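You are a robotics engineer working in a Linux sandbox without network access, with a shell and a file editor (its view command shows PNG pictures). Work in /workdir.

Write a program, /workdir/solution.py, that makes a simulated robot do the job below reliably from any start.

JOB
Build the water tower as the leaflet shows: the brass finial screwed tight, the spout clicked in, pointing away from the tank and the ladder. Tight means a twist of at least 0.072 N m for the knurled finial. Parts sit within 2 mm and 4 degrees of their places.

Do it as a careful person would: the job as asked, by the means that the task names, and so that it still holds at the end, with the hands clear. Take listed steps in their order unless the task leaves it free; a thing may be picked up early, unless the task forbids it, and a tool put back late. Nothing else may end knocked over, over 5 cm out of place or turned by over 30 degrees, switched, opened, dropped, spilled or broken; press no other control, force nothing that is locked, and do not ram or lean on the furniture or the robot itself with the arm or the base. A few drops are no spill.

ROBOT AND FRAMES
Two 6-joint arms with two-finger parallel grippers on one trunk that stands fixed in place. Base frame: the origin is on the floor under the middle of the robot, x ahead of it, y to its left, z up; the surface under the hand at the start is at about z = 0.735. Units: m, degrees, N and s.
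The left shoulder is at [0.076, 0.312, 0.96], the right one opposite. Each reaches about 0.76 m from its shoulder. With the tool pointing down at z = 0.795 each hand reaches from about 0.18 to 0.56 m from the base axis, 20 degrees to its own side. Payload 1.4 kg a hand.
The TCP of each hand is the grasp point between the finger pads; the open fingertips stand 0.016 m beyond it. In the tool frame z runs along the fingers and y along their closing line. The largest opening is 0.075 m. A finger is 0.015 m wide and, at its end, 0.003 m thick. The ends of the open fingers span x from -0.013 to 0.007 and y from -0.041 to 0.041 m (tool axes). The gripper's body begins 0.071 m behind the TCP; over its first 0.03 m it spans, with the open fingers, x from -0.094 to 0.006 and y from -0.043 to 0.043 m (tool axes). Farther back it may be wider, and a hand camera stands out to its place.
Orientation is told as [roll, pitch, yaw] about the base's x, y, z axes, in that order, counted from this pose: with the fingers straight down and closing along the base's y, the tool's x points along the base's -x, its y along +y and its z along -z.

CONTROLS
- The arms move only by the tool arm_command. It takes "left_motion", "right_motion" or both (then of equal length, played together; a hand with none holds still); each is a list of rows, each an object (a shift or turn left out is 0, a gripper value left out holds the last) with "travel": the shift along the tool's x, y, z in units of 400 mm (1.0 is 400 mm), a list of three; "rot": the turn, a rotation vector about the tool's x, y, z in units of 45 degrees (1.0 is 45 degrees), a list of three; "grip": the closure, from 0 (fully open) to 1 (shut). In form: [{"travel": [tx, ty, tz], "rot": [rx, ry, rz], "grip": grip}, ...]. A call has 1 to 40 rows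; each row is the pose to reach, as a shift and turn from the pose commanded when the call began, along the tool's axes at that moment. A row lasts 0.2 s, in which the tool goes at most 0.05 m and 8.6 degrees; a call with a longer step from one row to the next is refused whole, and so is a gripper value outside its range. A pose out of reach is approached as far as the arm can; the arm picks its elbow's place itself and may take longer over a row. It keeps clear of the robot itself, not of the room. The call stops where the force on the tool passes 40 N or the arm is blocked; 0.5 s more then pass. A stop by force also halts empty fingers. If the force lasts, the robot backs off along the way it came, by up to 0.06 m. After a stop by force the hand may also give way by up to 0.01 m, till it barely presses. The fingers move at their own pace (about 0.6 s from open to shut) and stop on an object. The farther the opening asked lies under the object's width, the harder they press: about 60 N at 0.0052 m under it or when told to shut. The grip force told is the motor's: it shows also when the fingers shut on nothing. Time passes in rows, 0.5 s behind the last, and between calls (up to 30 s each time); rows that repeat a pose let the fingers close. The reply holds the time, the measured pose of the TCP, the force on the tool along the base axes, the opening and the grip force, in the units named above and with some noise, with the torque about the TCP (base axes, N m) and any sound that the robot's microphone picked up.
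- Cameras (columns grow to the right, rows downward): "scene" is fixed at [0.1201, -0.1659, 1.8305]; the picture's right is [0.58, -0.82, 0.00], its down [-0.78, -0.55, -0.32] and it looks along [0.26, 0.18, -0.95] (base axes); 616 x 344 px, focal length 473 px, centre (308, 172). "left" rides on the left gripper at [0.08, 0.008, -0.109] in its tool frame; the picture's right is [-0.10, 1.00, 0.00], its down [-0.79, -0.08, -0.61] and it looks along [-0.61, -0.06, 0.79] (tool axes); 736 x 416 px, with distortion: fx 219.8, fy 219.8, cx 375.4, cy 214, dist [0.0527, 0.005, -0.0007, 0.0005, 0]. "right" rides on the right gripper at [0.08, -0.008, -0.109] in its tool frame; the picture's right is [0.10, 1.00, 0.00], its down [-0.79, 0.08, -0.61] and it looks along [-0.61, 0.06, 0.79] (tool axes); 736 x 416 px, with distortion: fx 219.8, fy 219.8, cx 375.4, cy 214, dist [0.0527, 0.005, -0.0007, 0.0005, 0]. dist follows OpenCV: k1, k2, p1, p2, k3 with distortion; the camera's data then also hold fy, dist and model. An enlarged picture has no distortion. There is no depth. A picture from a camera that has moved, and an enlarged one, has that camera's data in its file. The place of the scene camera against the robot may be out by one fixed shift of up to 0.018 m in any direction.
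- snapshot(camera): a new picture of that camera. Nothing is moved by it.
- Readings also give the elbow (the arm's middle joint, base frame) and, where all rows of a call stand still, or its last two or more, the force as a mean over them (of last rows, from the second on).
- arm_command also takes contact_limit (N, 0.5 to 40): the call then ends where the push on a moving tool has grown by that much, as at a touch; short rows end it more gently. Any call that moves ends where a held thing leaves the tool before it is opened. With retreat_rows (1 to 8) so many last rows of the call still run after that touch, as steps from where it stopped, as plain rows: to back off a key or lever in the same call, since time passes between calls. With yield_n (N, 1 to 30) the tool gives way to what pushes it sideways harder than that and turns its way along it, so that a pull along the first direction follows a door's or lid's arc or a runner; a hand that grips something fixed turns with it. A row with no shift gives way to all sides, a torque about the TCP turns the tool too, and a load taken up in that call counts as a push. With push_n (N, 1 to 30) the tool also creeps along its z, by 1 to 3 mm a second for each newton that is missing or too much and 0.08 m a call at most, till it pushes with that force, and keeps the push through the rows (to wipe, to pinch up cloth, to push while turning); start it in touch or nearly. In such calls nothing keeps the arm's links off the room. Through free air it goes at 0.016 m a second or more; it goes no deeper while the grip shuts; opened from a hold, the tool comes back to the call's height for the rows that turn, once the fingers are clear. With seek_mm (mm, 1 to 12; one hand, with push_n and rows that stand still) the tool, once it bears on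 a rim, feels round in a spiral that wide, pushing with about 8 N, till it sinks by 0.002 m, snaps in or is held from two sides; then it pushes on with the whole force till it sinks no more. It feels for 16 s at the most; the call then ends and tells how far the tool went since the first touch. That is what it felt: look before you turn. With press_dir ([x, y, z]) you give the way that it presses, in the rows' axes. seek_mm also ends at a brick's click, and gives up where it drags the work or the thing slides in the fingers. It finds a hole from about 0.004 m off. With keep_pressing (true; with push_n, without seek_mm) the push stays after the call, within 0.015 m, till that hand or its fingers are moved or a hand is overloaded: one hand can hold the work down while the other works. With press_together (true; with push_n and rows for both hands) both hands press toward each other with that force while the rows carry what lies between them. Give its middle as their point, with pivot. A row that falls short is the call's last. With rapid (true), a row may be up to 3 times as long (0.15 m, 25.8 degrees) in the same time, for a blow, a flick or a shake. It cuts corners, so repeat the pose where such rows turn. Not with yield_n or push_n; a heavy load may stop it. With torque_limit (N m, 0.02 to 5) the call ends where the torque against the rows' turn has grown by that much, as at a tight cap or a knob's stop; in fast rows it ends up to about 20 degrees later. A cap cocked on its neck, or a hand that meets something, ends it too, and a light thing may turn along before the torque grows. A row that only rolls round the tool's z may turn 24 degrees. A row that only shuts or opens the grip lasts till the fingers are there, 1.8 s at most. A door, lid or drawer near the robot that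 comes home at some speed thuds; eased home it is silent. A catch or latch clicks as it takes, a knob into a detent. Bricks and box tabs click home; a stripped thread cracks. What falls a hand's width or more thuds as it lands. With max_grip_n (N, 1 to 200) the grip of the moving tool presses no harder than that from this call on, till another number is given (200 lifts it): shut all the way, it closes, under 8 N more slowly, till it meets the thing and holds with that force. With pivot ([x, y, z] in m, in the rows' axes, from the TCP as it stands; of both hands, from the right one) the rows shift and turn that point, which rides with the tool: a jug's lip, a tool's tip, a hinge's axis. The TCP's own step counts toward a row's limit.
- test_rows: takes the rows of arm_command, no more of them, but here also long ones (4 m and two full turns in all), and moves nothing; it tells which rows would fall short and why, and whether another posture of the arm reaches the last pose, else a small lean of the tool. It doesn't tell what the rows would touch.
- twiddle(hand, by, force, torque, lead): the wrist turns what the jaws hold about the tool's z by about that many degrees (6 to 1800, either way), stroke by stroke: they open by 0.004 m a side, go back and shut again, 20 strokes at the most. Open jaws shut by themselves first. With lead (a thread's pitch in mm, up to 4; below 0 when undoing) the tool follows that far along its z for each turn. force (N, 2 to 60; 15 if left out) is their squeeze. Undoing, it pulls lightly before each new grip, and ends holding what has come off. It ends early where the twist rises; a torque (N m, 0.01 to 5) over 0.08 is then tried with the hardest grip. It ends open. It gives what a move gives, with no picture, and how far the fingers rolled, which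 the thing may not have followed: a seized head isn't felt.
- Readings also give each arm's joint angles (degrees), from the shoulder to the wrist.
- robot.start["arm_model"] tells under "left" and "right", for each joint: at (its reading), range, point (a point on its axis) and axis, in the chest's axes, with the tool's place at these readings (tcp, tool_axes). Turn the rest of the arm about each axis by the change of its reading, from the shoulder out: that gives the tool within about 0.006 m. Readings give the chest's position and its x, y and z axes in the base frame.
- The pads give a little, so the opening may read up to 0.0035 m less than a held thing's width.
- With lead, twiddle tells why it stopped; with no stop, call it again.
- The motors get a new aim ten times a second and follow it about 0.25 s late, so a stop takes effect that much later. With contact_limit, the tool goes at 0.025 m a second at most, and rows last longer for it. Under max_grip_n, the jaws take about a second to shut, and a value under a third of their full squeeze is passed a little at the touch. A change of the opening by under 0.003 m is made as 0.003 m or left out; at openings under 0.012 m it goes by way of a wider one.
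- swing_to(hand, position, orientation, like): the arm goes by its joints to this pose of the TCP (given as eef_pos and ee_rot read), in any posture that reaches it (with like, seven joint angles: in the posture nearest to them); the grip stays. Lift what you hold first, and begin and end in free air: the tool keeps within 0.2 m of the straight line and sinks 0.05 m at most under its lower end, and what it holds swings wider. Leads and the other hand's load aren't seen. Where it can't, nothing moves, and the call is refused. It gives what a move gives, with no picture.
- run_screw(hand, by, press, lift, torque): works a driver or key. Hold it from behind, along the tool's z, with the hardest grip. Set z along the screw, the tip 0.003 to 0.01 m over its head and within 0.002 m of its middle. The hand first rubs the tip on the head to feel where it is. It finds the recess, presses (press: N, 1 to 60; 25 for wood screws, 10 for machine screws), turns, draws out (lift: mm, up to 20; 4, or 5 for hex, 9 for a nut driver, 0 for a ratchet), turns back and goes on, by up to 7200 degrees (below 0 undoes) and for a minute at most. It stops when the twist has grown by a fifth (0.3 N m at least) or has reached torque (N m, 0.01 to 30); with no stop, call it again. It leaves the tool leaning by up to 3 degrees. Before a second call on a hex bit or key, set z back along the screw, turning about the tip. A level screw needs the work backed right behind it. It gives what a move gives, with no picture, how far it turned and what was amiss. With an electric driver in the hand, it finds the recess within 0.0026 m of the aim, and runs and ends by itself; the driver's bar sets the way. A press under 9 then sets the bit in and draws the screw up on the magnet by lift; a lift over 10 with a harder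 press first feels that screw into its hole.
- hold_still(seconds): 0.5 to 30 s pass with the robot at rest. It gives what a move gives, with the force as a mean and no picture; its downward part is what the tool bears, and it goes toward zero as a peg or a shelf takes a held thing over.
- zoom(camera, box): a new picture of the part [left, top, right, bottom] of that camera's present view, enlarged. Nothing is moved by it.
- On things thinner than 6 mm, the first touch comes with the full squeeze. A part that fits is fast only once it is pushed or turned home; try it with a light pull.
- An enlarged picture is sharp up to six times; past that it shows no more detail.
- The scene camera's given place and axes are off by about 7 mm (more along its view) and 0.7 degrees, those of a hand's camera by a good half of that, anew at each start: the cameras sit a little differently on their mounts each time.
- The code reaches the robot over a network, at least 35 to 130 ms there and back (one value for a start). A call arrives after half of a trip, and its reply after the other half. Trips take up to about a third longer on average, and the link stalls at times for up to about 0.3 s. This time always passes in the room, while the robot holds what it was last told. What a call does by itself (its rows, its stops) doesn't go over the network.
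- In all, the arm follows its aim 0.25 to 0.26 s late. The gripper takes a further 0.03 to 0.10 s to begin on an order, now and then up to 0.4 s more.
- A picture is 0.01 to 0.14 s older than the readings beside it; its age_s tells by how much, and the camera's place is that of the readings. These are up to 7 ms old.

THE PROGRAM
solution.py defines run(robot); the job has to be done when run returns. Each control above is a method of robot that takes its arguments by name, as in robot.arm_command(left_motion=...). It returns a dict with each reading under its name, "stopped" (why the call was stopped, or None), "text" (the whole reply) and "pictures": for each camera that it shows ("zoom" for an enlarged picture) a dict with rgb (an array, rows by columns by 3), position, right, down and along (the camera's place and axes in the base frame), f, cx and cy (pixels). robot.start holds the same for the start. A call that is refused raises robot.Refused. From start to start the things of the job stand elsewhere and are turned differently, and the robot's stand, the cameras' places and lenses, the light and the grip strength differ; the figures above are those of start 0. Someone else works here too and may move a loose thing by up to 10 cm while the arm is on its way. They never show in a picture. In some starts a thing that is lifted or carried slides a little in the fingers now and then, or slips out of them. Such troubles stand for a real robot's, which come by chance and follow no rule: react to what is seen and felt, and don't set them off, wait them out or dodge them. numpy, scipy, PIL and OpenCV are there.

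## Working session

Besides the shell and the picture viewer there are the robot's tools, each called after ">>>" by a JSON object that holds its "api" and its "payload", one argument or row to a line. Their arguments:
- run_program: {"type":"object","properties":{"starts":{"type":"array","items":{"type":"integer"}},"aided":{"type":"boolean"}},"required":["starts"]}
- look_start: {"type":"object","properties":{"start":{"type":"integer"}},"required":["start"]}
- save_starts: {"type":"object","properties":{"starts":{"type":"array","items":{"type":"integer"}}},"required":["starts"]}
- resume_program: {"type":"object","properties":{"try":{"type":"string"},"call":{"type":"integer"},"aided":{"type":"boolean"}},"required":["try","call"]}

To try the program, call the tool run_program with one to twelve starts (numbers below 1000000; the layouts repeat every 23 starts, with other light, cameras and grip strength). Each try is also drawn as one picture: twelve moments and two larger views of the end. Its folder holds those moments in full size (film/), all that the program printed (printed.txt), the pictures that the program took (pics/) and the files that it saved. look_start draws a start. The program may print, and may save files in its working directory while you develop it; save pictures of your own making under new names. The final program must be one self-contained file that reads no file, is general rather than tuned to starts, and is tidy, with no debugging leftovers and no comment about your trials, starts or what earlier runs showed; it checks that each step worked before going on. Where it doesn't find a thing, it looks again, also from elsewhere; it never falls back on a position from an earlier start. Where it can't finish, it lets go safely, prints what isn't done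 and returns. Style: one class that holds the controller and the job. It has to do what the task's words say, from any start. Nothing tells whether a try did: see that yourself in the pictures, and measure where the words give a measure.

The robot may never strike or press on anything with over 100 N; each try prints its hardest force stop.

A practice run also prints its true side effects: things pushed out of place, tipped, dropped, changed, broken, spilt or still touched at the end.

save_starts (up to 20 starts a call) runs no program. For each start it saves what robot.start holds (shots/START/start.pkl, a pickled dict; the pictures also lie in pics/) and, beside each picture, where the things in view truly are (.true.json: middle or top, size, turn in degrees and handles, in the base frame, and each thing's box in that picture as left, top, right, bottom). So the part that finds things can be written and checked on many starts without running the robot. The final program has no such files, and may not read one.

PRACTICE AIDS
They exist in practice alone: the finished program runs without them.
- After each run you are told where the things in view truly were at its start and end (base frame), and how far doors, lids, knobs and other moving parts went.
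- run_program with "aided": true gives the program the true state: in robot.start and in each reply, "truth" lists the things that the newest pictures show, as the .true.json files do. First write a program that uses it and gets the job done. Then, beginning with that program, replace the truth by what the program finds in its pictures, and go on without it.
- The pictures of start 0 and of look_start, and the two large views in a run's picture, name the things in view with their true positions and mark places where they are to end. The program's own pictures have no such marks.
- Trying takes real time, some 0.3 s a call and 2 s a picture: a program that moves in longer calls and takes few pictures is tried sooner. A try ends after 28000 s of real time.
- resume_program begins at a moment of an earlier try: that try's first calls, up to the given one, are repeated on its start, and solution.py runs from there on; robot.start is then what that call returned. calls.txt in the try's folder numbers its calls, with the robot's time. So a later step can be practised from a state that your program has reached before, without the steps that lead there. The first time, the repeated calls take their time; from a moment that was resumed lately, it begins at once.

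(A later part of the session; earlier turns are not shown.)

```bash
cd /workdir && cat src/h2_look.py src/h3_plan.py
```

```text
    # ------------------------------------------------------------ looking

    def picture(self, hand, points=None):
        """A picture from the hand's camera: all of its view, or enlarged round these points."""
        if points is None:
            return lens(self.robot.snapshot(camera=hand.name)["pictures"][hand.name])
        optics = hand.optics
        pixels = project(optics, carry(inv(self.tool(hand) @ hand.mount), points)).clip(0, optics.size)
        half = optics.size / 2 * np.clip(((np.ptp(pixels, axis=0) + 16) / optics.size).max(), 1 / 5, 0.8)
        centre = np.clip((pixels.min(0) + pixels.max(0)) / 2, half, optics.size - half)
        box = [float(edge) for edge in np.r_[centre - half, centre + half]]
        return lens(self.robot.zoom(camera=hand.name, box=box)["pictures"]["zoom"])

    @staticmethod
    def hand_things(tool, width, margin):
        return [(FINGERS[s], tool @ shift(y=s * width / 2), margin) for s in (-1, 1)] + [(PALM, tool, 4 * MM)]

    def blockers(self, without=(), margin=1 * MM):
        """What may hide things from a camera, apart from the base and the parts named."""
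        things = [(LEAFLET, BOARD_FRAME, 2 * MM)]
        poses = {id(part): part.pose for part in self.parts}
        for hand in self.hands.values():
            things += self.hand_things(self.tool(hand), hand.width, margin)
            poses.update({id(hand.part): self.held_pose(hand)} if hand.part else {})
        for part in without:
            poses[id(part)] = None
        return things + [(part.kind.body, poses[id(part)], margin) for part in self.parts if poses[id(part)] is not None]

    def fit_mount(self, hand):
        """Measures where the camera sits on the hand by the open fingers."""
        fingers = [(FINGERS[s], shift(y=s * hand.width / 2)) for s in (-1, 1)]
        close = self.picture(hand, carry(self.tool(hand), [(0, s * 0.055, z) for s in (-1, 1) for z in (0.03, -0.02)]))
        views = [(view, hand.mount) for view in (self.picture(hand), close)]
        found = fit(views, fingers, hand.mount[:3, 3], spread(4, 0.3))
        if found.share > 0.6:
            hand.mount = inv(found.motion) @ hand.mount
        return found.share > 0.6

    def landmarks(self, bodies, parts):
        """These fixed shapes and fitted parts as things to fit, and what may hide them."""
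        return [(body, BOARD_FRAME) for body in bodies] + [(p.kind.body, p.pose) for p in parts], self.blockers(parts)

    def look(self, hand, focus=None, wide=True):
        """Takes pictures and corrects the hand's pose by the tower, the holders and the board in them."""
        views = ([self.picture(hand)] if wide else []) + ([] if focus is None else [self.picture(hand, focus)])
        eye = self.tool(hand) @ hand.mount
        rates = flaw_rates(hand.links, hand.flaws, self.stand, hand.q, hand.mount)[1][0]
        cov = rates @ hand.doubt @ rates.T + spread(0.8, 0.15)
        marks, blockers = self.landmarks((BASE, FITTINGS, BOARD), [part for part in self.parts if part.fitted])
        found = fit([(view, eye) for view in views], marks, eye[:3, 3], cov, blockers, tries=20)
        if found.share > 0.6 and found.count > 30:
            seen = inv(found.motion) @ eye
            if wide:
                hand.sightings.append((hand.q, seen, np.linalg.inv(found.info + np.linalg.inv(spread(40, 8)))))
                hand.flaws, hand.doubt = calibrate(hand.links, hand.flaws, self.stand, hand.mount, hand.sightings)
            hand.drift, hand.sure = np.eye(4), True
            hand.drift = seen @ inv(self.tool(hand) @ hand.mount)
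        eye = self.tool(hand) @ hand.mount
        if wide and hand.tint is None:
            hand.tint = board_tint(views[0], eye)
        return [(view, eye) for view in views]

    def register(self, hand, focus, at_tower):
        """Takes a close picture and places the hand by the tower or the holders in it.

        Gives the picture with its camera's pose, and the doubt left about the hand, as a step about the tool.
        """
        view, eye, centre = self.picture(hand, focus), self.tool(hand) @ hand.mount, self.tool(hand)[:3, 3]
        marks, blockers = self.landmarks([BASE if at_tower else FITTINGS], [p for p in self.parts if p.fitted and at_tower])
        about = lever(centre - focus.mean(0))
        cov = about @ spread(0.9, (0.25, 0.25, 0.45)) @ about.T
        found = fit([(view, eye)], marks, centre, cov, blockers)
        if found.share < 0.55 or found.count < 25:
            return (view, eye), cov
        hand.drift, hand.sure = inv(found.motion) @ hand.drift, True
        return (view, self.tool(hand) @ hand.mount), found.cov

    def refit(self, part, views, cov, guess=None):
        """Corrects a resting part's pose from these pictures, and tells whether it is there."""
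        guess = part.pose if guess is None else guess
        found = fit_part(views, part.kind, guess, cov, self.blockers([part]) + [(BASE, BOARD_FRAME, 0.5 * MM)])
        if found.share > 0.55 and found.count > 20:
            part.pose = least_spun(part.kind, found.pose, guess)
        return found.share > 0.55 and found.count > 20

    def take_best(self, part, fits):
        best = max((found for found in fits if found.count > 40), key=lambda found: found.score, default=None)
        if best and best.share > 0.65:
            part.pose = settled(part.kind, best.pose)

    def identify(self, hand, part, view, eye):
        """Looks closer at the seat, if the part was last there, and at each patch of its colour in the picture."""
        known, seat = self.blockers([part], 3 * MM) + [(BASE, BOARD_FRAME, 2 * MM)], self.seat_of(part)
        if part.last_pose is not None and np.linalg.norm((part.last_pose - seat)[:2, 3]) < 8 * MM:
            guesses = [seat] + [shift(*seat[:2, 3], z) @ pose(part.last_pose[:3, :3]) for z in part.mouths if z < 0.15]
            close = self.picture(hand, self.around(part, seat))
            self.take_best(part, [fit_part([(close, eye)], part.kind, frame, spread(1.5, (2, 2, 4)),
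                                           self.blockers([part]) + [(BASE, BOARD_FRAME, 0.0)]) for frame in guesses])
        known += [(FITTINGS, BOARD_FRAME, 2 * MM)]
        size = np.linalg.norm(np.ptp(part.kind.body.corners, axis=0))
        for spot, _ in sorted(colour_spots(view, eye, hand.tint, part.kind, known), key=lambda s: s[1])[:3]:
            if part.pose is None:
                close = self.picture(hand, spot + 0.8 * size * np.vstack([np.eye(3), -np.eye(3)]))
                fits = [fit_part([(close, eye)], part.kind, frame, spread((3, 3, 1), (1.5, 1.5, 6)), known, 3)
                        for frame, _ in likely_poses(close, eye, hand.tint, part.kind, spot, known)]
                self.take_best(part, [found for found in fits if not sunk_in_base(part.kind, found.pose)])

    def search(self, parts):
        """Looks from one place after another until these parts are found."""
        near = next((part.last_pose[:2, 3] / MM for part in parts if part.last_pose is not None), None)
        vantages = VANTAGES if near is None else sorted(VANTAGES, key=lambda v: np.linalg.norm(v[1] - near))
        for name, point, turn, tilt in vantages:
            missing = [part for part in parts if part.pose is None]
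            if not missing:
                break
            hand = self.hands[name]
            self.face(hand, np.r_[point, 0] * MM, turn, tilt, 0.28, 0.13)
            (view, eye), = self.look(hand)
            for part in sorted(missing, key=lambda p: -len(p.kind.skin)):
                self.identify(hand, part, view, eye)

    def survey(self):
        """Calibrates each camera and arm against the board, then finds the loose parts."""
        for hand in self.hands.values():
            self.set_jaws(hand, WIDEST)
        for hand in self.hands.values():
            side, mounted = (1 if hand.name == "left" else -1), False
            for point, turn, tilt in (((-20, 60), 0, 15), ((0, 30), -45, 25), ((0, 110), 45, 10), ((0, 0), 15, 40)):
                self.face(hand, np.array([point[0], side * point[1], 0]) * MM, side * turn, tilt, 0.33, 0.215)
                mounted = mounted or self.fit_mount(hand)
                self.look(hand, BASE.corners[:8])
            if not mounted or len(hand.sightings) < 3 or hand.tint is None:
                raise RuntimeError(f"the {hand.name} camera does not find the board")
        self.search(self.parts)
    # ------------------------------------------------------------ planning grasps

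    def stations(self, part, relays):
        """Where the part may be taken from or put: its seat first, then its present place, then free places."""
        def station(frame, rise, cost=0.0, mouths=()):
            return SimpleNamespace(pose=frame, rise=rise, cost=cost, mouths=mouths, seat=False)
        seat = station(self.seat_of(part), part.mouths[0] - part.seat[2, 3] + 9 * MM, 0.0, part.mouths)
        seat.seat = True
        out = [seat, station(part.pose, 16 * MM)]
        if not relays:
            return out
        points = self.obstacles(None, part)[0]
        for rest in part.kind.rests:
            upright = rest[2, 2] > 0.9
            if upright and part.kind.name == "spout":
                out += [station(shift(*np.multiply(SPOUT_HOLDER, MM)) @ spin(EZ, yaw), 16 * MM, 0.0, [6 * MM])
                        for yaw in (0, 90, 180, 270)]
            elif upright or part.pose[2, 2] < 0.7 or part.kind.name == "spout":
                yaws = range(0, 360 // part.kind.symmetry, 15) if upright else range(0, 360, 30)
                out += [station(frame, 16 * MM, 0.012 / free) for frame, free in free_places(points, part.kind, rest, yaws)]
        return out

    def seat_of(self, part):
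        if part.kind.name == "spout":
            deck = self.named("deck")
            return deck.pose @ inv(deck.seat) @ part.seat
        return part.seat

    def started(self, part):
        """Whether the part is already on the rod or in the mouth of its seat."""
        hand = self.holder(part)
        frame = self.held_pose(hand) if hand else part.pose
        error = gap(frame, least_spun(part.kind, self.seat_of(part), frame))
        return (on_rod(frame) if on_rod(part.seat) else np.linalg.norm(error[:2]) < 3 * MM
                and frame[2, 3] < part.mouths[0] + 1 * MM and np.linalg.norm(error[3:]) < 12 * DEG)

    def named(self, name):
        return next(part for part in self.parts if part.kind.name == name)

    def station_cost(self, hand, part, station, tool, width, obstacles, slack):
        """The cost of working at a station with this tool pose, by how close hand and joints come to their limits."""
        raised = shift(z=station.rise) @ tool
        free = [tool, backed_off(tool, 15 * MM), backed_off(tool, HOVER)]
        loaded = between(tool, raised, 22 * MM) + [backed_off(raised, standoff(station))]
        q = self.joints(hand, free + loaded)
        room = joint_room(hand.links, q).min()
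        if room < 1 + 3 * slack:
            return np.inf
        # How close the fingers may come to the board and the table has been weighed with the grasp.
        points, walls = obstacles[0], [w + (0, 0, 0, 6 * MM) for w in obstacles[1][:2]] + obstacles[1][2:]
        around = np.vstack([points, carry(station.pose, part.kind.skin)]), walls
        least, clear = (0.2 + slack) * MM, 1.0
        for gap_ in itertools.chain(self.clearances(hand, hand_solid(opening_for(width)), q[:3], around),
                                    self.clearances(hand, hand_solid(width), q[3:], (points, walls))):
            clear = min(clear, gap_)
            if clear < least:
                return np.inf
        return 1.5 * np.exp(-room / 8) + 2 * np.exp(-clear / (1.5 * MM))

    def plan(self, part, relays=False):
        """The next place to take the part from or put it, on the cheapest chain of grasps that ends in its seat."""
        part_kind, hands = part.kind, list(self.hands.values())
        holder, started = self.holder(part), self.started(part)
        tools, widths, costs = part_kind.grasps, part_kind.widths, part_kind.costs
        if holder:
            tools, widths, costs = np.vstack([tools, [inv(holder.hold)]]), np.r_[widths, holder.span], np.r_[costs, 0]
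        stations, obstacles = self.stations(part, relays), self.obstacles(None, part)
        nodes = grasp_nodes(stations, part_kind.twins, tools, widths)
        count = len(nodes.grasp)
        place, grasp, frames = (np.concatenate([column] * 2) for column in (nodes.place, nodes.grasp, nodes.tools))
        mode = grasp + len(tools) * (np.arange(2 * count) >= count)
        room = np.concatenate([joint_room(hand.links, self.joints(hand, nodes.tools)) for hand in hands])
        cost = np.tile(nodes.cost, 2) + 1.5 * np.exp(-room / 8)
        held = len(tools) * (1 + hands.index(holder)) - 1 if holder else -1
        keep = (room > 1) & ~((place == 1) & bool(holder)) & ((grasp < len(part_kind.grasps)) | (mode == held))
        place, grasp, mode, frames, cost = (column[keep] for column in (place, grasp, mode, frames, cost))
        checked = np.zeros(len(cost), bool)
        while True:
            chain_, total = cheapest_chain(place, mode, cost, np.tile(costs, 2) + REGRASP_COST, len(stations), held)
            if not relays and not started and total > 2 * REGRASP_COST + 1:
                return self.plan(part, relays=True)
            if not chain_:
                raise RuntimeError(f"no way to grasp the {part_kind.name}")
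            if checked[chain_].all():
                n = chain_[0]
                return hands[mode[n] // len(tools)], stations[place[n]], frames[n], widths[grasp[n]]
            for n in chain_:
                if not checked[n]:
                    checked[n] = True
                    cost[n] += self.station_cost(hands[mode[n] // len(tools)], part, stations[place[n]], frames[n],
                                                 widths[grasp[n]], obstacles, 0.0 if mode[n] == held else 1.0)
```

```bash
cd /workdir && cat src/h4_handle.py src/h5_fasten.py src/h6_job.py
```

```text
    # ------------------------------------------------------------ taking and putting

    @staticmethod
    def around(part, frame, *more):
        """Points that a close picture of the part at this pose should take in."""
        corners = carry(frame, part.kind.box.corners)
        return np.vstack([corners + 8 * MM * sign * axis for sign in (-1, 1) for axis in np.eye(3)] + list(more))

    def find_again(self, hand, part):
        """Finds a part that is not where it was expected, first from where the hand is."""
        part.last_pose, part.pose = part.pose, None
        (view, eye), = self.look(hand)
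        self.identify(hand, part, view, eye)
        self.find(part)

    def find(self, part):
        self.search([part])
        if part.pose is None:
            raise RuntimeError(f"the {part.kind.name} is not to be seen")
        self.judge(part)

    def judge(self, part):
        error = gap(part.pose, least_spun(part.kind, self.seat_of(part), part.pose))
        part.fitted = part.fast and np.linalg.norm(error[:3]) < 1.8 * MM and np.linalg.norm(error[3:]) < 3 * DEG

    def trim(self, hand, tool, within):
        """Corrects the aim until the tool itself, which trails it, is at this pose."""
        for gain in (0.9, 0.7, 0.6, 0.6):
            error = gap(self.tool(hand), tool)
            if np.linalg.norm(error[:3] * (1, 1, 0.7)) < within and np.linalg.norm(error[3:]) < 0.8 * DEG:
                break
            self.glide(hand, [nudge(self.aimed(hand), gain * error)], 3 * MM)

    def approach(self, hand, part, tool, width):
        """The opening that passes the part and its neighbours best, and how far off the fingers are clear of it."""
        own, others = carry(part.pose, part.kind.skin), self.obstacles(hand, part)[0]
        way = [backed_off(tool, distance) for distance in np.linspace(0, HOVER, 4)]

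        def risk(opening):
            solid = hand_solid(opening)
            return sum(np.exp(-min(point_clearance(solid, t, points) for t in way) / (2 * MM)) for points in (own, others))

        hover = HOVER
        while (hover < 75 * MM and point_clearance(hand_solid(0), backed_off(tool, hover), own) < 10 * MM
               and joint_room(hand.links, self.joints(hand, backed_off(tool, hover + 10 * MM)))[0] > 3):
            hover += 10 * MM
        return min((opening_for(width + extra * MM) for extra in (0, 4, 8, 13)), key=risk), hover

    def pick(self, hand, part, station, tool, width):
        """Takes the part; gives up, to plan anew, if it proves to be elsewhere."""
        grasp, planned = inv(part.pose) @ tool, part.pose
        self.park(self.other(hand))
        opening, hover = self.approach(hand, part, tool, width)
        self.set_jaws(hand, opening)
        self.go(hand, backed_off(tool, hover))
        guess, doubt = at_rest(part.kind, part.pose)
        if not self.refit(part, self.look(hand, self.around(part, part.pose))[-1:], doubt, guess):
            return self.find_again(hand, part)
        moved_by = gap(planned, part.pose)
        if np.linalg.norm(moved_by[:3]) > 4 * MM or np.linalg.norm(moved_by[3:]) > 5 * DEG:
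            return
        tool = part.pose @ grasp
        self.trim(hand, backed_off(tool, hover - 4 * MM), 2 * MM)
        self.glide(hand, [backed_off(tool, 15 * MM)], 7 * MM)
        self.glide(hand, [shift(z=1 * MM) @ tool], 4 * MM)
        views = self.look(hand, self.around(part, part.pose), wide=False)
        if not self.refit(part, views, spread((0.8, 0.8, 0.4), (0.3, 0.3, 1.5))):
            self.glide(hand, [backed_off(tool, hover)])
            return self.find_again(hand, part)
        self.trim(hand, part.pose @ grasp, 0.9 * MM)
        tool = self.tool(hand)
        self.set_jaws(hand, 0.0)
        if not width - 3.5 * MM < hand.width < width + 2 * MM:
            self.set_jaws(hand, opening)
            self.glide(hand, [backed_off(tool, hover)])
            return self.find_again(hand, part)
        # The pads square and centre the part; only its place along them depends on where the tool came to rest.
        hand.part, hand.span = part, width
        hand.hold = nudge(inv(grasp), gap(inv(grasp), inv(tool) @ part.pose) * (1, 0, 1, 0, 1, 0))
        if not self.started(part):
            raised = shift(z=station.rise) @ self.aimed(hand)
            self.glide(hand, [raised], 4 * MM)
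            self.check_hold(hand, self.look(hand, self.around(part, self.held_pose(hand)), wide=False)[-1])
            self.glide(hand, [backed_off(raised, standoff(station))])

    def check_hold(self, hand, view, always=False):
        """Sees in the hand's own picture whether the part has slid in the fingers; gives the doubt that is left."""
        part, tool = hand.part, self.tool(hand)
        axes = np.kron(np.eye(2), tool[:3, :3])
        found = fit([view], [(part.kind.body, self.held_pose(hand))], tool[:3, 3], spread((3, 0.4, 3), (0.3, 6, 0.3), tool[:3, :3]),
                    self.blockers([part]) + [(BASE, BOARD_FRAME, 0.0)], 320, 8)
        if found.share < 0.55 or found.count < 15:
            return spread((1.5, 0.3, 1.5), (0.02, 3, 0.02), tool[:3, :3])
        sliding = axes @ np.diag([1, 1, 1, 0, 1, 0]) @ axes.T
        step = sliding @ found.step
        doubt = 2 * sliding @ found.cov @ sliding + spread(0.25, (0.02, 0.6, 0.02), tool[:3, :3])
        if always or step @ np.linalg.solve(doubt, step) > 16:
            hand.hold = inv(tool) @ nudge(tool, step) @ hand.hold
        return doubt

    def watch(self, worker, frames, at_tower):
        """Posts the free hand's camera beside the work, where the arms leave room for it."""
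        hand = self.other(worker)
        for end in itertools.islice(self.posts(worker, frames), 0, 15, 3):
            way = self.route(hand, end)
            if way:
                self.set_jaws(hand, WIDEST)
                self.travel(hand, way)
                self.look(hand)
                if at_tower:
                    self.register(hand, BASE.corners, at_tower)
                if hand.sure:
                    return
        self.park(hand)

    def measure(self, hand, target, at_tower):
        """Measures the held part against its target with the hand's own camera and the one that watches."""
        part, watcher = hand.part, self.other(hand)
        focus = self.around(part, self.held_pose(hand), carry(target, part.kind.box.corners * (1.5, 1.5, 0)) - 22 * MM * EZ)
        view, hand_doubt = self.register(hand, focus, at_tower)
        hand_doubt = block_diag(hand_doubt[:3, :3], np.zeros((3, 3)))
        doubt = hand_doubt + self.check_hold(hand, view, always=not watcher.parked)
        if not watcher.parked:
            view, _ = self.register(watcher, focus, at_tower)
            frame, centre = self.held_pose(hand), pose(None, self.tool(hand)[:3, 3])
            found = fit([view], [(part.kind.body, frame)], centre[:3, 3], doubt,
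                        self.blockers([part]) + [(BASE, BOARD_FRAME, 0.0)], 320, 6)
            if found.share > 0.5 and found.count > 20:
                hand.drift = nudge(centre, hand_doubt @ np.linalg.solve(doubt, found.step)) @ inv(centre) @ hand.drift
                hand.hold = inv(self.tool(hand)) @ found.motion @ frame

    def steer(self, hand, target, at_tower):
        """Brings the held part to the target pose by sight."""
        for _ in range(3):
            self.measure(hand, target, at_tower)
            target = least_spun(hand.part.kind, target, self.held_pose(hand))
            error = gap(self.held_pose(hand), target)
            self.trim(hand, target @ inv(hand.hold), 0.55 * MM)
            if np.linalg.norm(error[:3]) < 2.5 * MM and np.linalg.norm(error[3:]) < 1.5 * DEG:
                break
        return target

    def lower(self, hand, height, step=1.5 * MM):
        """Aims the held part's foot straight down, or up, at this height, and tells how far above that it stays."""
        aim = self.aimed(hand)
        self.glide(hand, [shift(z=height - (aim @ hand.hold)[2, 3]) @ aim], step)
        return self.held_pose(hand)[2, 3] - height

    def has_sunk(self, hand, mouth):
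        """Whether the held part's foot, aimed well below the mouth, has gone through it and not slid in the fingers."""
        part, hold, height = hand.part, hand.hold, self.held_pose(hand)[2, 3]
        if height > mouth - 3 * MM:
            return False
        self.glide(hand, [self.tool(hand)])
        tool = self.tool(hand)
        self.check_hold(hand, (self.picture(hand, self.around(part, tool @ hold)), tool @ hand.mount))
        return height + (tool @ (hand.hold - hold))[2, 3] < mouth - 3 * MM

    def bear(self, hand, path, step=1.2 * MM):
        """Moves the held part through (pose, force) pairs, aiming past each as far as the joints give to that force."""
        frames, forces = (np.array(column, float) for column in zip(*path))
        q = self.joints(hand, frames @ inv(hand.hold))
        tools, points, axes = forward(hand.links, q)
        levers = np.cross(axes, (tools @ hand.hold)[:, None, :3, 3] - points)
        self.glide(hand, self.tools(hand, q + np.einsum("njk,nk->nj", levers, forces) / STIFFNESS), step)

    def slide_down(self, hand, target, height):
        """Threads the held part down the rod in short stages, easing it where it catches; gives the target as spun."""
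        level = min((ROD_TOP + 6) * MM, self.held_pose(hand)[2, 3] + 3 * MM)
        for attempt in range(7):
            self.lower(hand, level, 3 * MM)
            aside = self.rng.normal(0, 0.7 * MM, 2) * (attempt > 2)
            self.steer(hand, shift(*aside, level - target[2, 3]) @ target, True)
            target = least_spun(hand.part.kind, target, self.held_pose(hand))
            while level > height:
                stage, before = (4.5 if level > (ROD_TOP - 20) * MM else 9) * MM, self.held_pose(hand)[2, 3]
                level = max(level - stage, height)
                if self.lower(hand, level, 3 * MM) > 3.5 * MM and before - self.held_pose(hand)[2, 3] < 0.45 * stage:
                    break
            else:
                return target
            level = self.held_pose(hand)[2, 3] + 7 * MM
        raise RuntimeError(f"the {hand.part.kind.name} does not slide down the rod")

    def leans(self, hand, target, most):
        """The foot's four corners, nearest to the wrist first, each with how far the part can lean toward it."""
        corners = carry(pose(target[:3, :3]), list(itertools.product((1, -1), (1, -1), (0,))))
        stem = [moved(p, hand.hold) for p in hand.part.kind.body.pieces if p.corners[:, 2].min() > 11 * MM]
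        solid, obstacles, options = hand_solid(hand.width, stem), self.obstacles(hand), most * np.array([1, 0.75, 0.5])
        for corner in corners[np.argsort(corners @ self.tool(hand)[:3, 2])]:
            q = self.joints(hand, [tipped(target, corner, lean, 0.5, 4) @ inv(hand.hold) for lean in options])
            fine = [lean for lean, end in zip(options, q) if joint_room(hand.links, end[None])[0] > 1
                    and next(self.clearances(hand, solid, end[None], obstacles)) > 0]
            yield corner, fine[0] if fine else 0.35 * most

    def slide_in(self, hand, rim, corner, lean, back, push=0.6, side=2.5, press=3.2):
        """Leans a square foot, slides its lowest corner into that corner of the socket, and rights it."""
        down = -press * EZ
        self.bear(hand, [(tipped(rim, corner, lean, -back, 3), 0 * EZ), (tipped(rim, corner, lean, -back, 0), down),
                         (tipped(rim, corner, lean, -back / 2, 0), down + side * corner),
                         (tipped(rim, corner, lean, push, -0.7), down + side * corner),
                         (tipped(rim, corner, lean / 2, push / 2, -2), down + side / 2 * corner),
                         (tipped(rim, corner, 0, 0, -4), down)])

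    def plug_in(self, hand, target, mouth, at_tower):
        """Works a square foot into its socket, by one corner after another."""
        rim = shift(z=mouth - target[2, 3]) @ target
        corners = list(self.leans(hand, target, 1.2 if on_rod(target) else 4.0))
        for corner, lean in (corners + corners[:2]) * 2:
            self.lower(hand, mouth + 5 * MM, 4 * MM)
            self.steer(hand, shift(z=5 * MM) @ rim, at_tower)
            self.slide_in(hand, rim, corner, lean, 1.0 if on_rod(target) else 2.4)
            if self.has_sunk(hand, mouth):
                return
        raise RuntimeError(f"the {hand.part.kind.name} does not go into its socket")

    def onto_pins(self, hand, target, mouth):
        """Lowers the deck over the legs' pins, stirring it where it bears on them."""
        rim = shift(z=mouth - target[2, 3]) @ target
        for radius, twist in ((0, 0), (1, 1.5), (1.5, 3), (2, 4)):
            self.lower(hand, mouth + 5 * MM, 4 * MM)
            self.steer(hand, shift(z=5 * MM) @ rim, True)
            stir = [shift(radius * MM * np.cos(t), radius * MM * np.sin(t), -3.5 * MM) @ rim @ spin(EZ, twist * np.sin(2 * t))
                    for t in np.linspace(0, 2 * np.pi, 13) if radius]
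            path = [shift(z=-3 * MM) @ rim] + stir + [shift(z=-8 * MM) @ rim]
            self.glide(hand, [frame @ inv(hand.hold) for frame in path], 1.2 * MM)
            if self.has_sunk(hand, mouth):
                return
        raise RuntimeError("the deck does not go onto the legs")

    def enter(self, hand, station, target):
        """Brings the held part through each mouth on the way to its place; gives the pose that it is to be left in."""
        name = hand.part.kind.name
        if name == "finial":
            return self.start_thread(hand)
        if on_rod(target):
            target = self.slide_down(hand, target, (target[2, 3] if len(station.mouths) == 1 else station.mouths[1]) + 5 * MM)
        if name == "deck":
            self.onto_pins(hand, target, station.mouths[-1])
        elif name not in ("tank", "roof"):
            self.plug_in(hand, target, station.mouths[-1], station.seat)
        if name == "spout" and station.seat:
            self.click_home(hand, target)
        return target

    def put(self, hand, part, station, tool):
        """Carries the held part to the station and sets it down; gives up, to plan anew, if it has slid on the way."""
        target, hold = tool @ hand.hold, hand.hold
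        self.go(hand, backed_off(shift(z=station.rise) @ tool, standoff(station)))
        self.check_hold(hand, self.look(hand, self.around(part, self.held_pose(hand)))[-1])
        slid = gap(hold, hand.hold)
        if np.linalg.norm(slid[:3]) < 4 * MM and np.linalg.norm(slid[3:]) < 5 * DEG:
            self.set_down(hand, part, station, target)

    def set_down(self, hand, part, station, target):
        """Works the held part into its place at the station, lets go and looks at it."""
        if len(station.mouths):
            self.watch(hand, [shift(z=station.mouths[0] + 3 * MM - target[2, 3]) @ target, target], station.seat)
        if not self.started(part):
            self.glide(hand, [shift(z=station.rise) @ target @ inv(hand.hold)])
        if len(station.mouths):
            target = self.enter(hand, station, target)
        else:
            self.lower(hand, target[2, 3] + 4 * MM, 4 * MM)
            self.steer(hand, shift(z=3 * MM) @ target, False)
        self.lower(hand, target[2, 3] - 1.5 * MM)
        self.release(hand, target)
        self.inspect(hand, part, station.seat)

    def release(self, hand, frame):
        hand.part.pose, hand.part, tool = frame, None, self.tool(hand)
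        self.set_jaws(hand, opening_for(hand.span))
        self.glide(hand, [backed_off(tool, 15 * MM)], 5 * MM)
        self.glide(hand, [backed_off(tool, HOVER)])

    def inspect(self, hand, part, at_tower):
        """Sees where the part has come to rest, and whether that is its seat."""
        focus = self.around(part, part.pose, carry(part.pose, part.kind.box.corners * (1.5, 1.5, 0)) - 22 * MM * EZ)
        views = [self.register(h, focus, at_tower)[0] for h in self.hands.values() if not h.parked]
        if self.refit(part, views, spread((1.5, 1.5, 3), (2, 2, 3))):
            self.judge(part)
        else:
            self.find_again(hand, part)
    # ------------------------------------------------------------ screwing and clicking

    def free_turn(self, hand, tool, width, obstacles):
        """Tool poses along the longest clockwise stroke about the rod that the arm can make from this one."""
        tools = np.array([spin(EZ, -degrees) @ tool for degrees in np.arange(0, STROKE, 3.9)])
        q = self.joints(hand, tools)
        fine = (joint_room(hand.links, q) > 5) & (np.abs(np.diff(q, axis=0, prepend=q[:1])).max(1) < 9 * DEG)
        q = q[:np.argmin(np.r_[fine, False])]
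        rooms = self.clearances(hand, hand_solid(width), q, obstacles) if len(q) else ()
        return tools[:len(list(itertools.takewhile(lambda room: room > 0, rooms)))]

    def start_thread(self, hand):
        """Sets the finial on the rod's tip and gives it its first turn."""
        part = hand.part
        for attempt in range(8):
            aside = self.rng.normal(0, 0.5 * MM, 2) * (attempt > 1)
            self.lower(hand, (ROD_TOP + 4) * MM)
            target = self.steer(hand, shift(*aside, (ROD_TOP + 3) * MM), True)
            self.lower(hand, (THREAD_START - 3) * MM)
            self.measure(hand, target, True)
            foot = self.held_pose(hand)[:3, 3] / MM
            if foot[2] < THREAD_START + 1 and np.linalg.norm(foot[:2]) < 1.5:
                stroke = self.free_turn(hand, self.aimed(hand), hand.width, self.obstacles(hand, part))
                if len(stroke) > 1:
                    self.glide(hand, stroke[1:16])
                return shift(z=THREAD_START * MM)
        raise RuntimeError("the finial does not go onto the rod")

    def plan_stroke(self, part):
        """The hand that can turn the finial farthest in one stroke, and its poses for a finial at height zero."""
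        obstacles, found = self.obstacles(None, part), []
        for hand, tilt, azimuth in itertools.product(self.hands.values(), (30, 40, 50), range(-10, 130, 10)):
            grasp = shift(z=9 * MM) @ leaning(azimuth, tilt) @ shift(1 * MM, 0, -11.5 * MM)
            tools = self.free_turn(hand, part.pose @ inv(pose(part.pose[:3, :3])) @ grasp, opening_for(17 * MM), obstacles)
            if len(tools) > 12:
                room = joint_room(hand.links, self.joints(hand, tools)).min()
                found.append((len(tools) + min(room, 20) / 3 - tilt / 10, hand, grasp, len(tools)))
        if not found:
            raise RuntimeError("no room to turn the finial")
        _, hand, grasp, count = max(found, key=lambda row: row[0])
        return hand, np.array([spin(EZ, -3.9 * k) @ grasp for k in range(count)])

    def see_finial(self, hand, part):
        """The finial's height on the rod."""
        roof = self.named("roof")
        view, _ = self.register(hand, self.around(part, part.pose, self.around(roof, roof.pose)), True)
        if not self.refit(part, [view], spread((0.7, 0.7, 1.5), (1, 1, 0.1))) or not on_rod(part.pose):
            raise RuntimeError("the finial is not seen on the rod")
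        return part.pose[2, 3]

    def stroke(self, hand, tools, squeeze):
        """Grips the finial, turns it along these poses and goes back; gives the turn made before the twist rose."""
        self.trim(hand, tools[0], 0.7 * MM)
        self.set_jaws(hand, 0.0, squeeze)
        if abs(hand.width - 14.5 * MM) > 2 * MM:
            raise RuntimeError("the fingers miss the finial")
        stopped = self.glide(hand, shift(z=-1.2 * MM) @ tools[1:], torque_limit=TWIST)["stopped"]
        row = np.argmin([np.linalg.norm(gap(self.tool(hand), tool)[3:]) for tool in tools])
        self.set_jaws(hand, opening_for(17 * MM))
        self.glide(hand, tools[row::-1])
        return 3.9 * row if stopped else None

    def screw(self, part):
        """Turns the finial down the rod, stroke by stroke, until it is home and resists the twist asked for."""
        hand, tools = self.plan_stroke(part)
        hand.span = 17 * MM
        self.park(self.other(hand))
        self.set_jaws(hand, opening_for(hand.span))
        self.go(hand, backed_off(shift(z=part.pose[2, 3]) @ tools[0], HOVER))
        self.look(hand, BASE.corners)
        self.glide(hand, [shift(z=self.see_finial(hand, part)) @ tools[0]], 5 * MM)
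        heights, tight = [], 0
        while tight < 2:
            heights.append(self.see_finial(hand, part))
            idle = sum(height < heights[-1] + 0.3 * MM for height in heights)
            if idle > 9:
                raise RuntimeError("the finial does not come tight")
            turn = self.stroke(hand, shift(z=heights[-1]) @ tools, 30.0 if idle < 5 else 60.0)
            tight += turn is not None and heights[-1] < part.seat[2, 3] + 1 * MM
        part.pose, part.fitted = shift(z=heights[-1]), True
        self.glide(hand, [backed_off(self.tool(hand), HOVER)])

    def click_home(self, hand, target):
        """Presses the spout into its pocket, harder and harder, until it clicks."""
        self.set_jaws(hand, 0.0, 60.0)
        for force in (6, 12, 18, 24, 30):
            if self.clicks:
                break
            self.bear(hand, [(target, -force * EZ)], 1.5 * MM)
        self.bear(hand, [(target, 0 * EZ)], 3 * MM)
        hand.part.fast = self.clicks > 0
    # ------------------------------------------------------------ the job

    def advance(self, part):
        """Makes the next move that brings the part nearer to its seat."""
        hand = self.holder(part)
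        if part.pose is None:
            self.find(part)
        elif hand and self.started(part):
            target = least_spun(part.kind, self.seat_of(part), self.held_pose(hand))
            self.set_down(hand, part, self.stations(part, False)[0], target)
        elif part.kind.name == "finial" and self.started(part):
            self.screw(part)
        else:
            hand, station, tool, width = self.plan(part)
            if hand.part:
                self.put(hand, part, station, tool)
            else:
                self.pick(hand, part, station, tool, width)

    def recover(self, part, again):
        """After a setback, eases the hands off the work and finds out where the part is."""
        for hand in self.hands.values():
            if hand.part and hand.width < hand.span - min(4 * MM, 0.7 * hand.span):
                part.pose, hand.part = self.held_pose(hand), None
                self.set_jaws(hand, opening_for(hand.span))
                self.glide(hand, [backed_off(self.tool(hand), 20 * MM)])
                self.find_again(hand, part)
            elif hand.part and again and self.started(part) and self.held_pose(hand)[2, 3] < part.mouths[0] - 3 * MM:
                self.release(hand, self.held_pose(hand))
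                self.inspect(hand, part, True)
            elif hand.part:
                self.glide(hand, [shift(z=(3 if self.started(part) else 12) * MM) @ self.tool(hand)], 4 * MM)
            elif hand.grip == 1:
                self.set_jaws(hand, opening_for(hand.span))
                self.glide(hand, [backed_off(self.tool(hand), HOVER)], 5 * MM)

    def install(self, part):
        """Takes the part to its seat, however many grasps and new beginnings that takes."""
        setbacks = 0
        for _ in range(30):
            try:
                if setbacks:
                    self.recover(part, setbacks > 1)
                if not part.fitted:
                    self.advance(part)
                setbacks = 0
            except (RuntimeError, self.robot.Refused) as trouble:
                setbacks += 1
                print(f"Setback: {trouble}")
            if part.fitted:
                return
        raise RuntimeError(f"the {part.kind.name} could not be fitted")
```

```bash
cd /workdir && cat debug.py dev.py build.py solution.py; cat t30.py; ls; ls runs | tail -30
```

```text
from dev import *
import dev, traceback
from offline import desc, true_pose
LOG=[]
class Tap:
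    "records the robot's calls"
    def __init__(s,robot): s.r=robot; s.start=robot.start; s.Refused=robot.Refused; s.n=0; s.last=robot.start; s.pics=0
    def __getattr__(s,name):
        def call(**kw):
            r=getattr(s.r,name)(**kw); s.n+=1
            if name in('snapshot','zoom'): s.pics+=1
            else: s.last=r
            if r.get('truth'): s.truth=r['truth']
            for l in r['text'].split('\n'):
                if any(w in l.lower() for w in('sound','click','thud','crack','hear','out of reach')): print('   SOUND',s.n,l[:200])
            return r
        return call
_fit=dev.fit
CUR=SimpleNamespace(b=None,k=0,f=None)
def say(*a):
    CUR.f.write(f'[{CUR.b.robot.n}] '+' '.join(str(x) for x in a)+'\n'); CUR.f.flush()
def tapfit(views,things,centre,cov,blockers=(),*a,**kw):
    f=_fit(views,things,centre,cov,blockers,*a,**kw)
    if CUR.b is not None:
        who=[fr.name for fr in traceback.extract_stack()[:-1] if fr.name!='fit_part' and not fr.name.startswith('<')][-1]
        say('  fit',who,f'{f.share:.2f}/{f.count}',(f.step/U6).round(1),'sd',(np.sqrt(np.diag(f.cov))/U6).round(1))
        if who not in('look','identify') or (who=='look')==(f.share<0.65):
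          for v,e in views:
            im=draw(v,e,[(b,f.motion@p) for b,p in things],blockers)
            cv2.putText(im,f'{f.share:.2f}',(3,34),0,0.5,(0,255,255),1)
            CUR.k+=1; cv2.imwrite(f'fits/{CUR.b.robot.n:04d}_{CUR.k:03d}_{who}.jpg',im,[1,88])
    return f
dev.fit=tapfit
def ps(T): return f"({T[0,3]*1000:.1f},{T[1,3]*1000:.1f},{T[2,3]*1000:.1f};t{angle(T[:3,2],EZ):.1f},y{heading(T[:3,0]):.1f})"
class Dbg(TowerBuilder):
    def __init__(s,robot):
        os.makedirs('fits',exist_ok=True); os.makedirs('states',exist_ok=True); CUR.f=open('log.txt','w')
        if 'arm_model' in robot.start and robot.start['clock']==0 or not os.path.exists('/workdir/resume.pkl'):
            super().__init__(Tap(robot))
        else:
            s.__dict__.update(pickle.load(open('/workdir/resume.pkl','rb'))); s.robot=Tap(robot); s.robot.n=s.calls
            for p in s.parts:
                p.kind=KINDS[p.kind]
                if not hasattr(p,'fast'): p.fast=p.kind.name not in('finial','spout')
            s.__dict__.setdefault('clicks',0); s.__dict__.setdefault('berth',0.025); s.setbacks=0
            for p in s.parts: p.__dict__.setdefault('last_pose',None)
            for h in s.hands.values(): h.__dict__.setdefault('sure',True)
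        CUR.b=s
    def save(s,tag):
        d={k:v for k,v in s.__dict__.items() if k!='robot'}; d['calls']=s.robot.n
        for p in s.parts: p.kind=p.kind.name
        pickle.dump(d,open(f'states/{s.robot.n:04d}_{tag}.pkl','wb'))
        for p in s.parts: p.kind=KINDS[p.kind]
    def play(s,hand,aims,**kw):
        who=[fr.name for fr in traceback.extract_stack()[:-1] if fr.name not in('glide','play') and not fr.name.startswith('<')][-1]
        try: return super().play(hand,aims,**kw)
        finally:
            LOG.append((hand.name,backward(hand.links,hand.aim[None])[0],hand.q,hand.force,hand.torque))
            say(who,hand.name[0],f'n{len(aims)} lag',(gap(hand.aim,hand.read)/U6).round(1),'F',hand.force,f'w{hand.width*1000:.1f}',('part '+ps(s.held_pose(hand))) if hand.part else 'tcp '+str((s.tool(hand)[:3,3]/MM).round(1)))
    def plan(s,part,relays=False):
        t=time.time(); r=super().plan(part,relays)
        if not relays: say('PLAN',part.kind.name,r[0].name,'put' if r[0].part else 'take',desc(r[2]),ps(r[1].pose),f'w{r[3]*1000:.0f} {time.time()-t:.1f}s')
        return r
    def report(s,tag):
        print(tag,'calls',s.robot.n,'pics',s.robot.pics,'clock',s.robot.last['clock'],'O',(-s.stand[:3,3]).round(3))
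        print(' '.join(f'{p.kind.name}'+('*' if p.fitted else '')+('?' if p.pose is None else ps(p.pose)) for p in s.parts))
    def advance(s,part):
        s.save(part.kind.name); s.moves=getattr(s,'moves',0)+1
        try: super().advance(part)
        except RuntimeError as e:
            say('SETBACK',part.kind.name,e,[f.name for f in traceback.extract_tb(e.__traceback__)][1:]); print(f'[{s.robot.n}]',part.kind.name,end=' ')
            s.setbacks=getattr(s,'setbacks',0)+1
            if s.setbacks>LIMIT[0]: raise KeyError('too many setbacks: '+str(e))
            raise
    def slide_in(s,*a,**k): s.tries=getattr(s,'tries',0)+1; return super().slide_in(*a,**k)
    def install(s,part):
        s.tries=s.moves=0; n=s.robot.n
        try: super().install(part)
        finally: s.__dict__.setdefault('story',[]).append(f'{part.kind.name}:{s.moves}m/{s.tries}t@{s.robot.n}')
    def stroke(s,hand,tools,squeeze):
        r=super().stroke(hand,tools,squeeze); say('STROKE',f'z{s.named("finial").pose[2,3]/MM:.2f}',len(tools),squeeze,r); return r
LIMIT=[5]
def drive(robot,cls=None,upto=11):
    b=(cls or Dbg)(robot)
    try:
        if not hasattr(b,'calls'): b.survey()
        for p in b.parts[:upto]:
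            if not p.fitted: b.install(p)
        b.save('built')
        for h in b.hands.values(): b.park(h)
    except Exception: traceback.print_exc(limit=-3,file=sys.stdout)
    b.save('end'); print(*getattr(b,'story',[])); b.report('end')
import glob, pickle, sys, os, time, json
from build import source
import linecache
_S=source(); linecache.cache['<all>']=(len(_S),None,_S.splitlines(True),'<all>'); exec(compile(_S,'<all>','exec'),globals())
from mont import mont
np.set_printoptions(precision=3,suppress=True,linewidth=170)
def draw(view,eye,things,blockers=(),scale=1,col=(0,255,0),im=None,crop=None,gamma=0.75):
    if im is None:
        im=(255*(np.clip(view.image[...,::-1],0,255)/255)**gamma).astype(np.uint8)
        im=cv2.resize(im,None,fx=scale,fy=scale,interpolation=cv2.INTER_CUBIC)
    e=outline(view,eye,things,blockers,limit=1500,spacing=5/scale)
    for u in e.pixels:
        c=(u+0.5)*scale-0.5
        if scale>1: cv2.circle(im,(int(round(c[0]*16)),int(round(c[1]*16))),12,col,-1,cv2.LINE_AA,4)
        else: im[int(round(c[1])),int(round(c[0]))]=col
    if crop is not None and len(e.pixels):
        lo=np.maximum((e.pixels.min(0)-crop)*scale,0).astype(int); hi=((e.pixels.max(0)+crop)*scale).astype(int)
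        im=im[lo[1]:hi[1],lo[0]:hi[0]]
    return im
def fitcam(views,eye,things,cov,blockers=(),**kw):
    f=fit([(v,eye) for v in views],things,eye[:3,3],cov,blockers,**kw)
    return inv(f.motion)@eye,f
def ortho(view,eye,frame,xr,yr,res,grid=10,gamma=0.7):
    "rectified picture of plane z=0 of frame; mm"
    xs=np.arange(xr[0],xr[1],res);ys=np.arange(yr[0],yr[1],res)
    X,Y=np.meshgrid(xs,ys); P=np.stack([X,Y,0*X],-1)*MM
    im=sample(view.image,project(view,carry(inv(eye)@frame,P)))
    im=(255*(np.clip(im[...,::-1],0,255)/255)**gamma).astype(np.uint8).copy()
    o=im.copy()
    for g in range(int(np.ceil(xr[0]/grid))*grid,int(xr[1]),grid):
        c=int(round((g-xr[0])/res)); cv2.line(o,(c,0),(c,len(ys)),(255,255,255),1); cv2.putText(im,str(g),(c+1,10),0,0.33,(0,0,255),1)
    for g in range(int(np.ceil(yr[0]/grid))*grid,int(yr[1]),grid):
        c=int(round((g-yr[0])/res)); cv2.line(o,(0,c),(len(xs),c),(255,255,255),1); cv2.putText(im,str(g),(1,c-1),0,0.33,(0,0,255),1)
    return cv2.addWeighted(im,0.72,o,0.28,0)
from scipy.spatial import cKDTree
def bundle(build,par,free,views,eyes,covs=None,iters=5,blockers=None,verbose=True,share=None):
    """build(par)->things. views: list of lists of pictures sharing an eye. Fits params and the eyes."""
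    par=dict(par); eyes=[e.copy() for e in eyes]; eyes0=[e.copy() for e in eyes]
    for it in range(iters):
        TH=build(par); ALT=[build({**par,k:par[k]+0.05}) for k in free]
        n=len(free); N=n+6*len(eyes); H=np.eye(N)*1e-6; g=np.zeros(N); H[:n,:n]+=np.eye(n)*0.5; ss=[]
        for j,(vs,eye) in enumerate(zip(views,eyes)):
            bl=blockers(j,eye) if blockers else ()
            for v in vs:
                th,alt=(TH[v.key],[a[v.key] for a in ALT]) if isinstance(TH,dict) else (TH,ALT)
                e=outline(v,eye,th,bl,limit=900,spacing=2)
                if len(e.points)<5: continue
                w,s=edge_candidates(v,e,8)
                wd=max(0.8,3*0.6**it)
                lk=s*np.exp(-0.5*(w/wd)**2); k=lk.argmax(1); r=w[np.arange(len(k)),k]; wt=lk.max(1)
                Jm=np.zeros((len(r),N)); Jm[:,n+6*j:n+6*j+6]=-edge_rates(v,eye,e,eye[:3,3])[:,:6]
                P0=np.vstack([carry(f,b.points) for b,f in th]); idx=cKDTree(P0).query(e.points)[1]
                for a,t2 in enumerate(alt):
                    P1=np.vstack([carry(f,b.points) for b,f in t2])
                    if len(P1)==len(P0): Q=P1[idx]
                    else:
                        T0=np.vstack([b.tangents@f[:3,:3].T for b,f in th])[idx]; T1=np.vstack([b.tangents@f[:3,:3].T for b,f in t2])
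                        i2=cKDTree(np.c_[P1,np.abs(T1)*0.005]).query(np.c_[e.points,np.abs(T0)*0.005])[1]; Q=P1[i2]
                        d=Q-e.points; Q=Q-T0*(d*T0).sum(1)[:,None]
                    Jm[:,a]=((project(v,carry(inv(eye),Q))-e.pixels)*e.normals).sum(1)/0.05
                H+=Jm.T@(Jm*wt[:,None]); g+=Jm.T@(wt*r); ss.append((round(float((wt>0.25).mean()),2),round(float(np.sqrt((wt*r*r).sum()/wt.sum())),2)))
            c=spread(8,3) if covs is None else covs[j]
            sl=slice(n+6*j,n+6*j+6); K=np.linalg.inv(c); H[sl,sl]+=K; g[sl]+=K@gap(eye,eyes0[j])
        d=np.linalg.solve(H,g); C=np.linalg.inv(H)
        for a,k in enumerate(free): par[k]+=d[a]
        eyes=[nudge(e,d[n+6*j:n+6*j+6]) for j,e in enumerate(eyes)]
    if verbose:
        print(' '.join(f'{k}={par[k]:.2f}({np.sqrt(C[a,a]):.2f})' for a,k in enumerate(free))); print(ss)
    return par,eyes
U6=np.array([MM,MM,MM,DEG,DEG,DEG])
NAMES={'boarded pipe shaft':'shaft','timber leg':'leg','plank deck':'deck','stave tank':'tank','conical roof':'roof','ladder':'ladder','knurled finial':'finial','filler spout':'spout'}
def truth_of(i):
    t={}
    for c in ('scene','left','right'):
        for th in json.load(open(f'/workdir/shots/{i}/pics/000_{c}.true.json'))['things']:
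            if th['name'] in NAMES: t[(NAMES[th['name']],tuple(th['centre']))]=th
    lad=[c for (n,c) in t if n=='ladder'][0]
    O=np.array([lad[0]+0.055,lad[1]-0.3,0.744])
    return O,[(n,np.array(c)-O,th['yaw'],th['tilt']) for (n,c),th in t.items()]
import glob,os
def source():
    out=''
    for f in sorted(glob.glob('/workdir/src/*.py')):
        t=open(f).read().strip('\n')+'\n'
        out+=('' if not out else '\n' if t.startswith(' ') or '00_head' in last else '\n\n')+t; last=f
    return out
if __name__=='__main__': open('/workdir/solution.py','w').write(source())
import sys; sys.path.insert(0,'/workdir')
from debug import *
class D(Dbg):
    def __init__(s,r):
        super().__init__(r); f=s.named('finial'); f.pose=shift(z=0.1481); f.fitted=True
def run(robot): LIMIT[0]=3; drive(robot,D)
from offline import *
from PIL import Image
def pic(f):
    d=json.load(open(f[:-4]+'.json')); d['rgb']=np.array(Image.open(f).convert('RGB')); return lens(d)
def fresh(i):
    s=pickle.load(open(f'shots/{i}/start.pkl','rb')); return TowerBuilder(SimpleNamespace(start=s))
def wides(run,name):
    return [f for f in sorted(glob.glob(f'runs/{run}/pics/*_{name}.png'),key=lambda f:int(os.path.basename(f).split('_')[0]))][1:]
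if __name__=='__main__':
  marks=[(BASE, BOARD_FRAME), (FITTINGS, BOARD_FRAME), (BOARD, BOARD_FRAME)]
  for run in ['020_start2','020_start3','020_start5','020_start12','014_start0','014_start8']:
    b=fresh(int(run.split('start')[1]))
    for h in b.hands.values():
        out=''
        for f in wides(run,h.name)[1:5]:
            v=pic(f); h.read=v.eye@inv(h.mount); h.q=backward(h.links,h.read[None])[0]
            eye=b.tool(h)@h.mount
            rates = flaw_rates(h.links, h.flaws, b.stand, h.q, h.mount)[1][0]
            cov = rates @ h.doubt @ rates.T + spread(0.6, 0.12)
            t=time.time(); r=[fit([(v,eye)],marks,eye[:3,3],cov*w,b.hand_things(b.tool(h),0.075,0.002)) for w in (1,3)]
            best=max(r,key=lambda f:f.share)
            out+=f" | {r[0].share:.2f},{r[1].share:.2f} {(best.step/U6).round().astype(int)}"
        print(run,h.name[0],out,f'{time.time()-t:.1f}s',flush=True)
  print(np.sqrt(np.diag(cov))/U6)
__pycache__
am.json
build.py
cal0.pkl
cal1.pkl
debug.py
dev.py
drv.py
exp1.py
exp2.py
exp3.py
eyes0.pkl
lib0.py
mont.py
offline.py
pics
resume.pkl
runs
shots
solution.py
src
src_bak2
src_bak3
src_bak4
start0
t1.py
t10.py
t11.py
t12.py
t13.py
t14.py
t15.py
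t16.py
t17.py
t2.py
t20.py
t21.py
t22.py
t23.py
t24.py
t25.py
t26.py
t3.py
t30.py
t31.py
t4.py
t5.py
t6.py
t7.py
t8.py
t9.py
view
007_start0
008_start0
008_start3
009_start0
009_start3
009_start5
010_start0
010_start3
011_start3
012_start3
013_start0
013_start3
013_start5
013_start8
014_start0
014_start3
014_start5
014_start8
015_start8
016_start8
017_start8
018_start8
019_start8
020_start12
020_start2
020_start3
020_start5
021_start5
022_start5
023_start12
```

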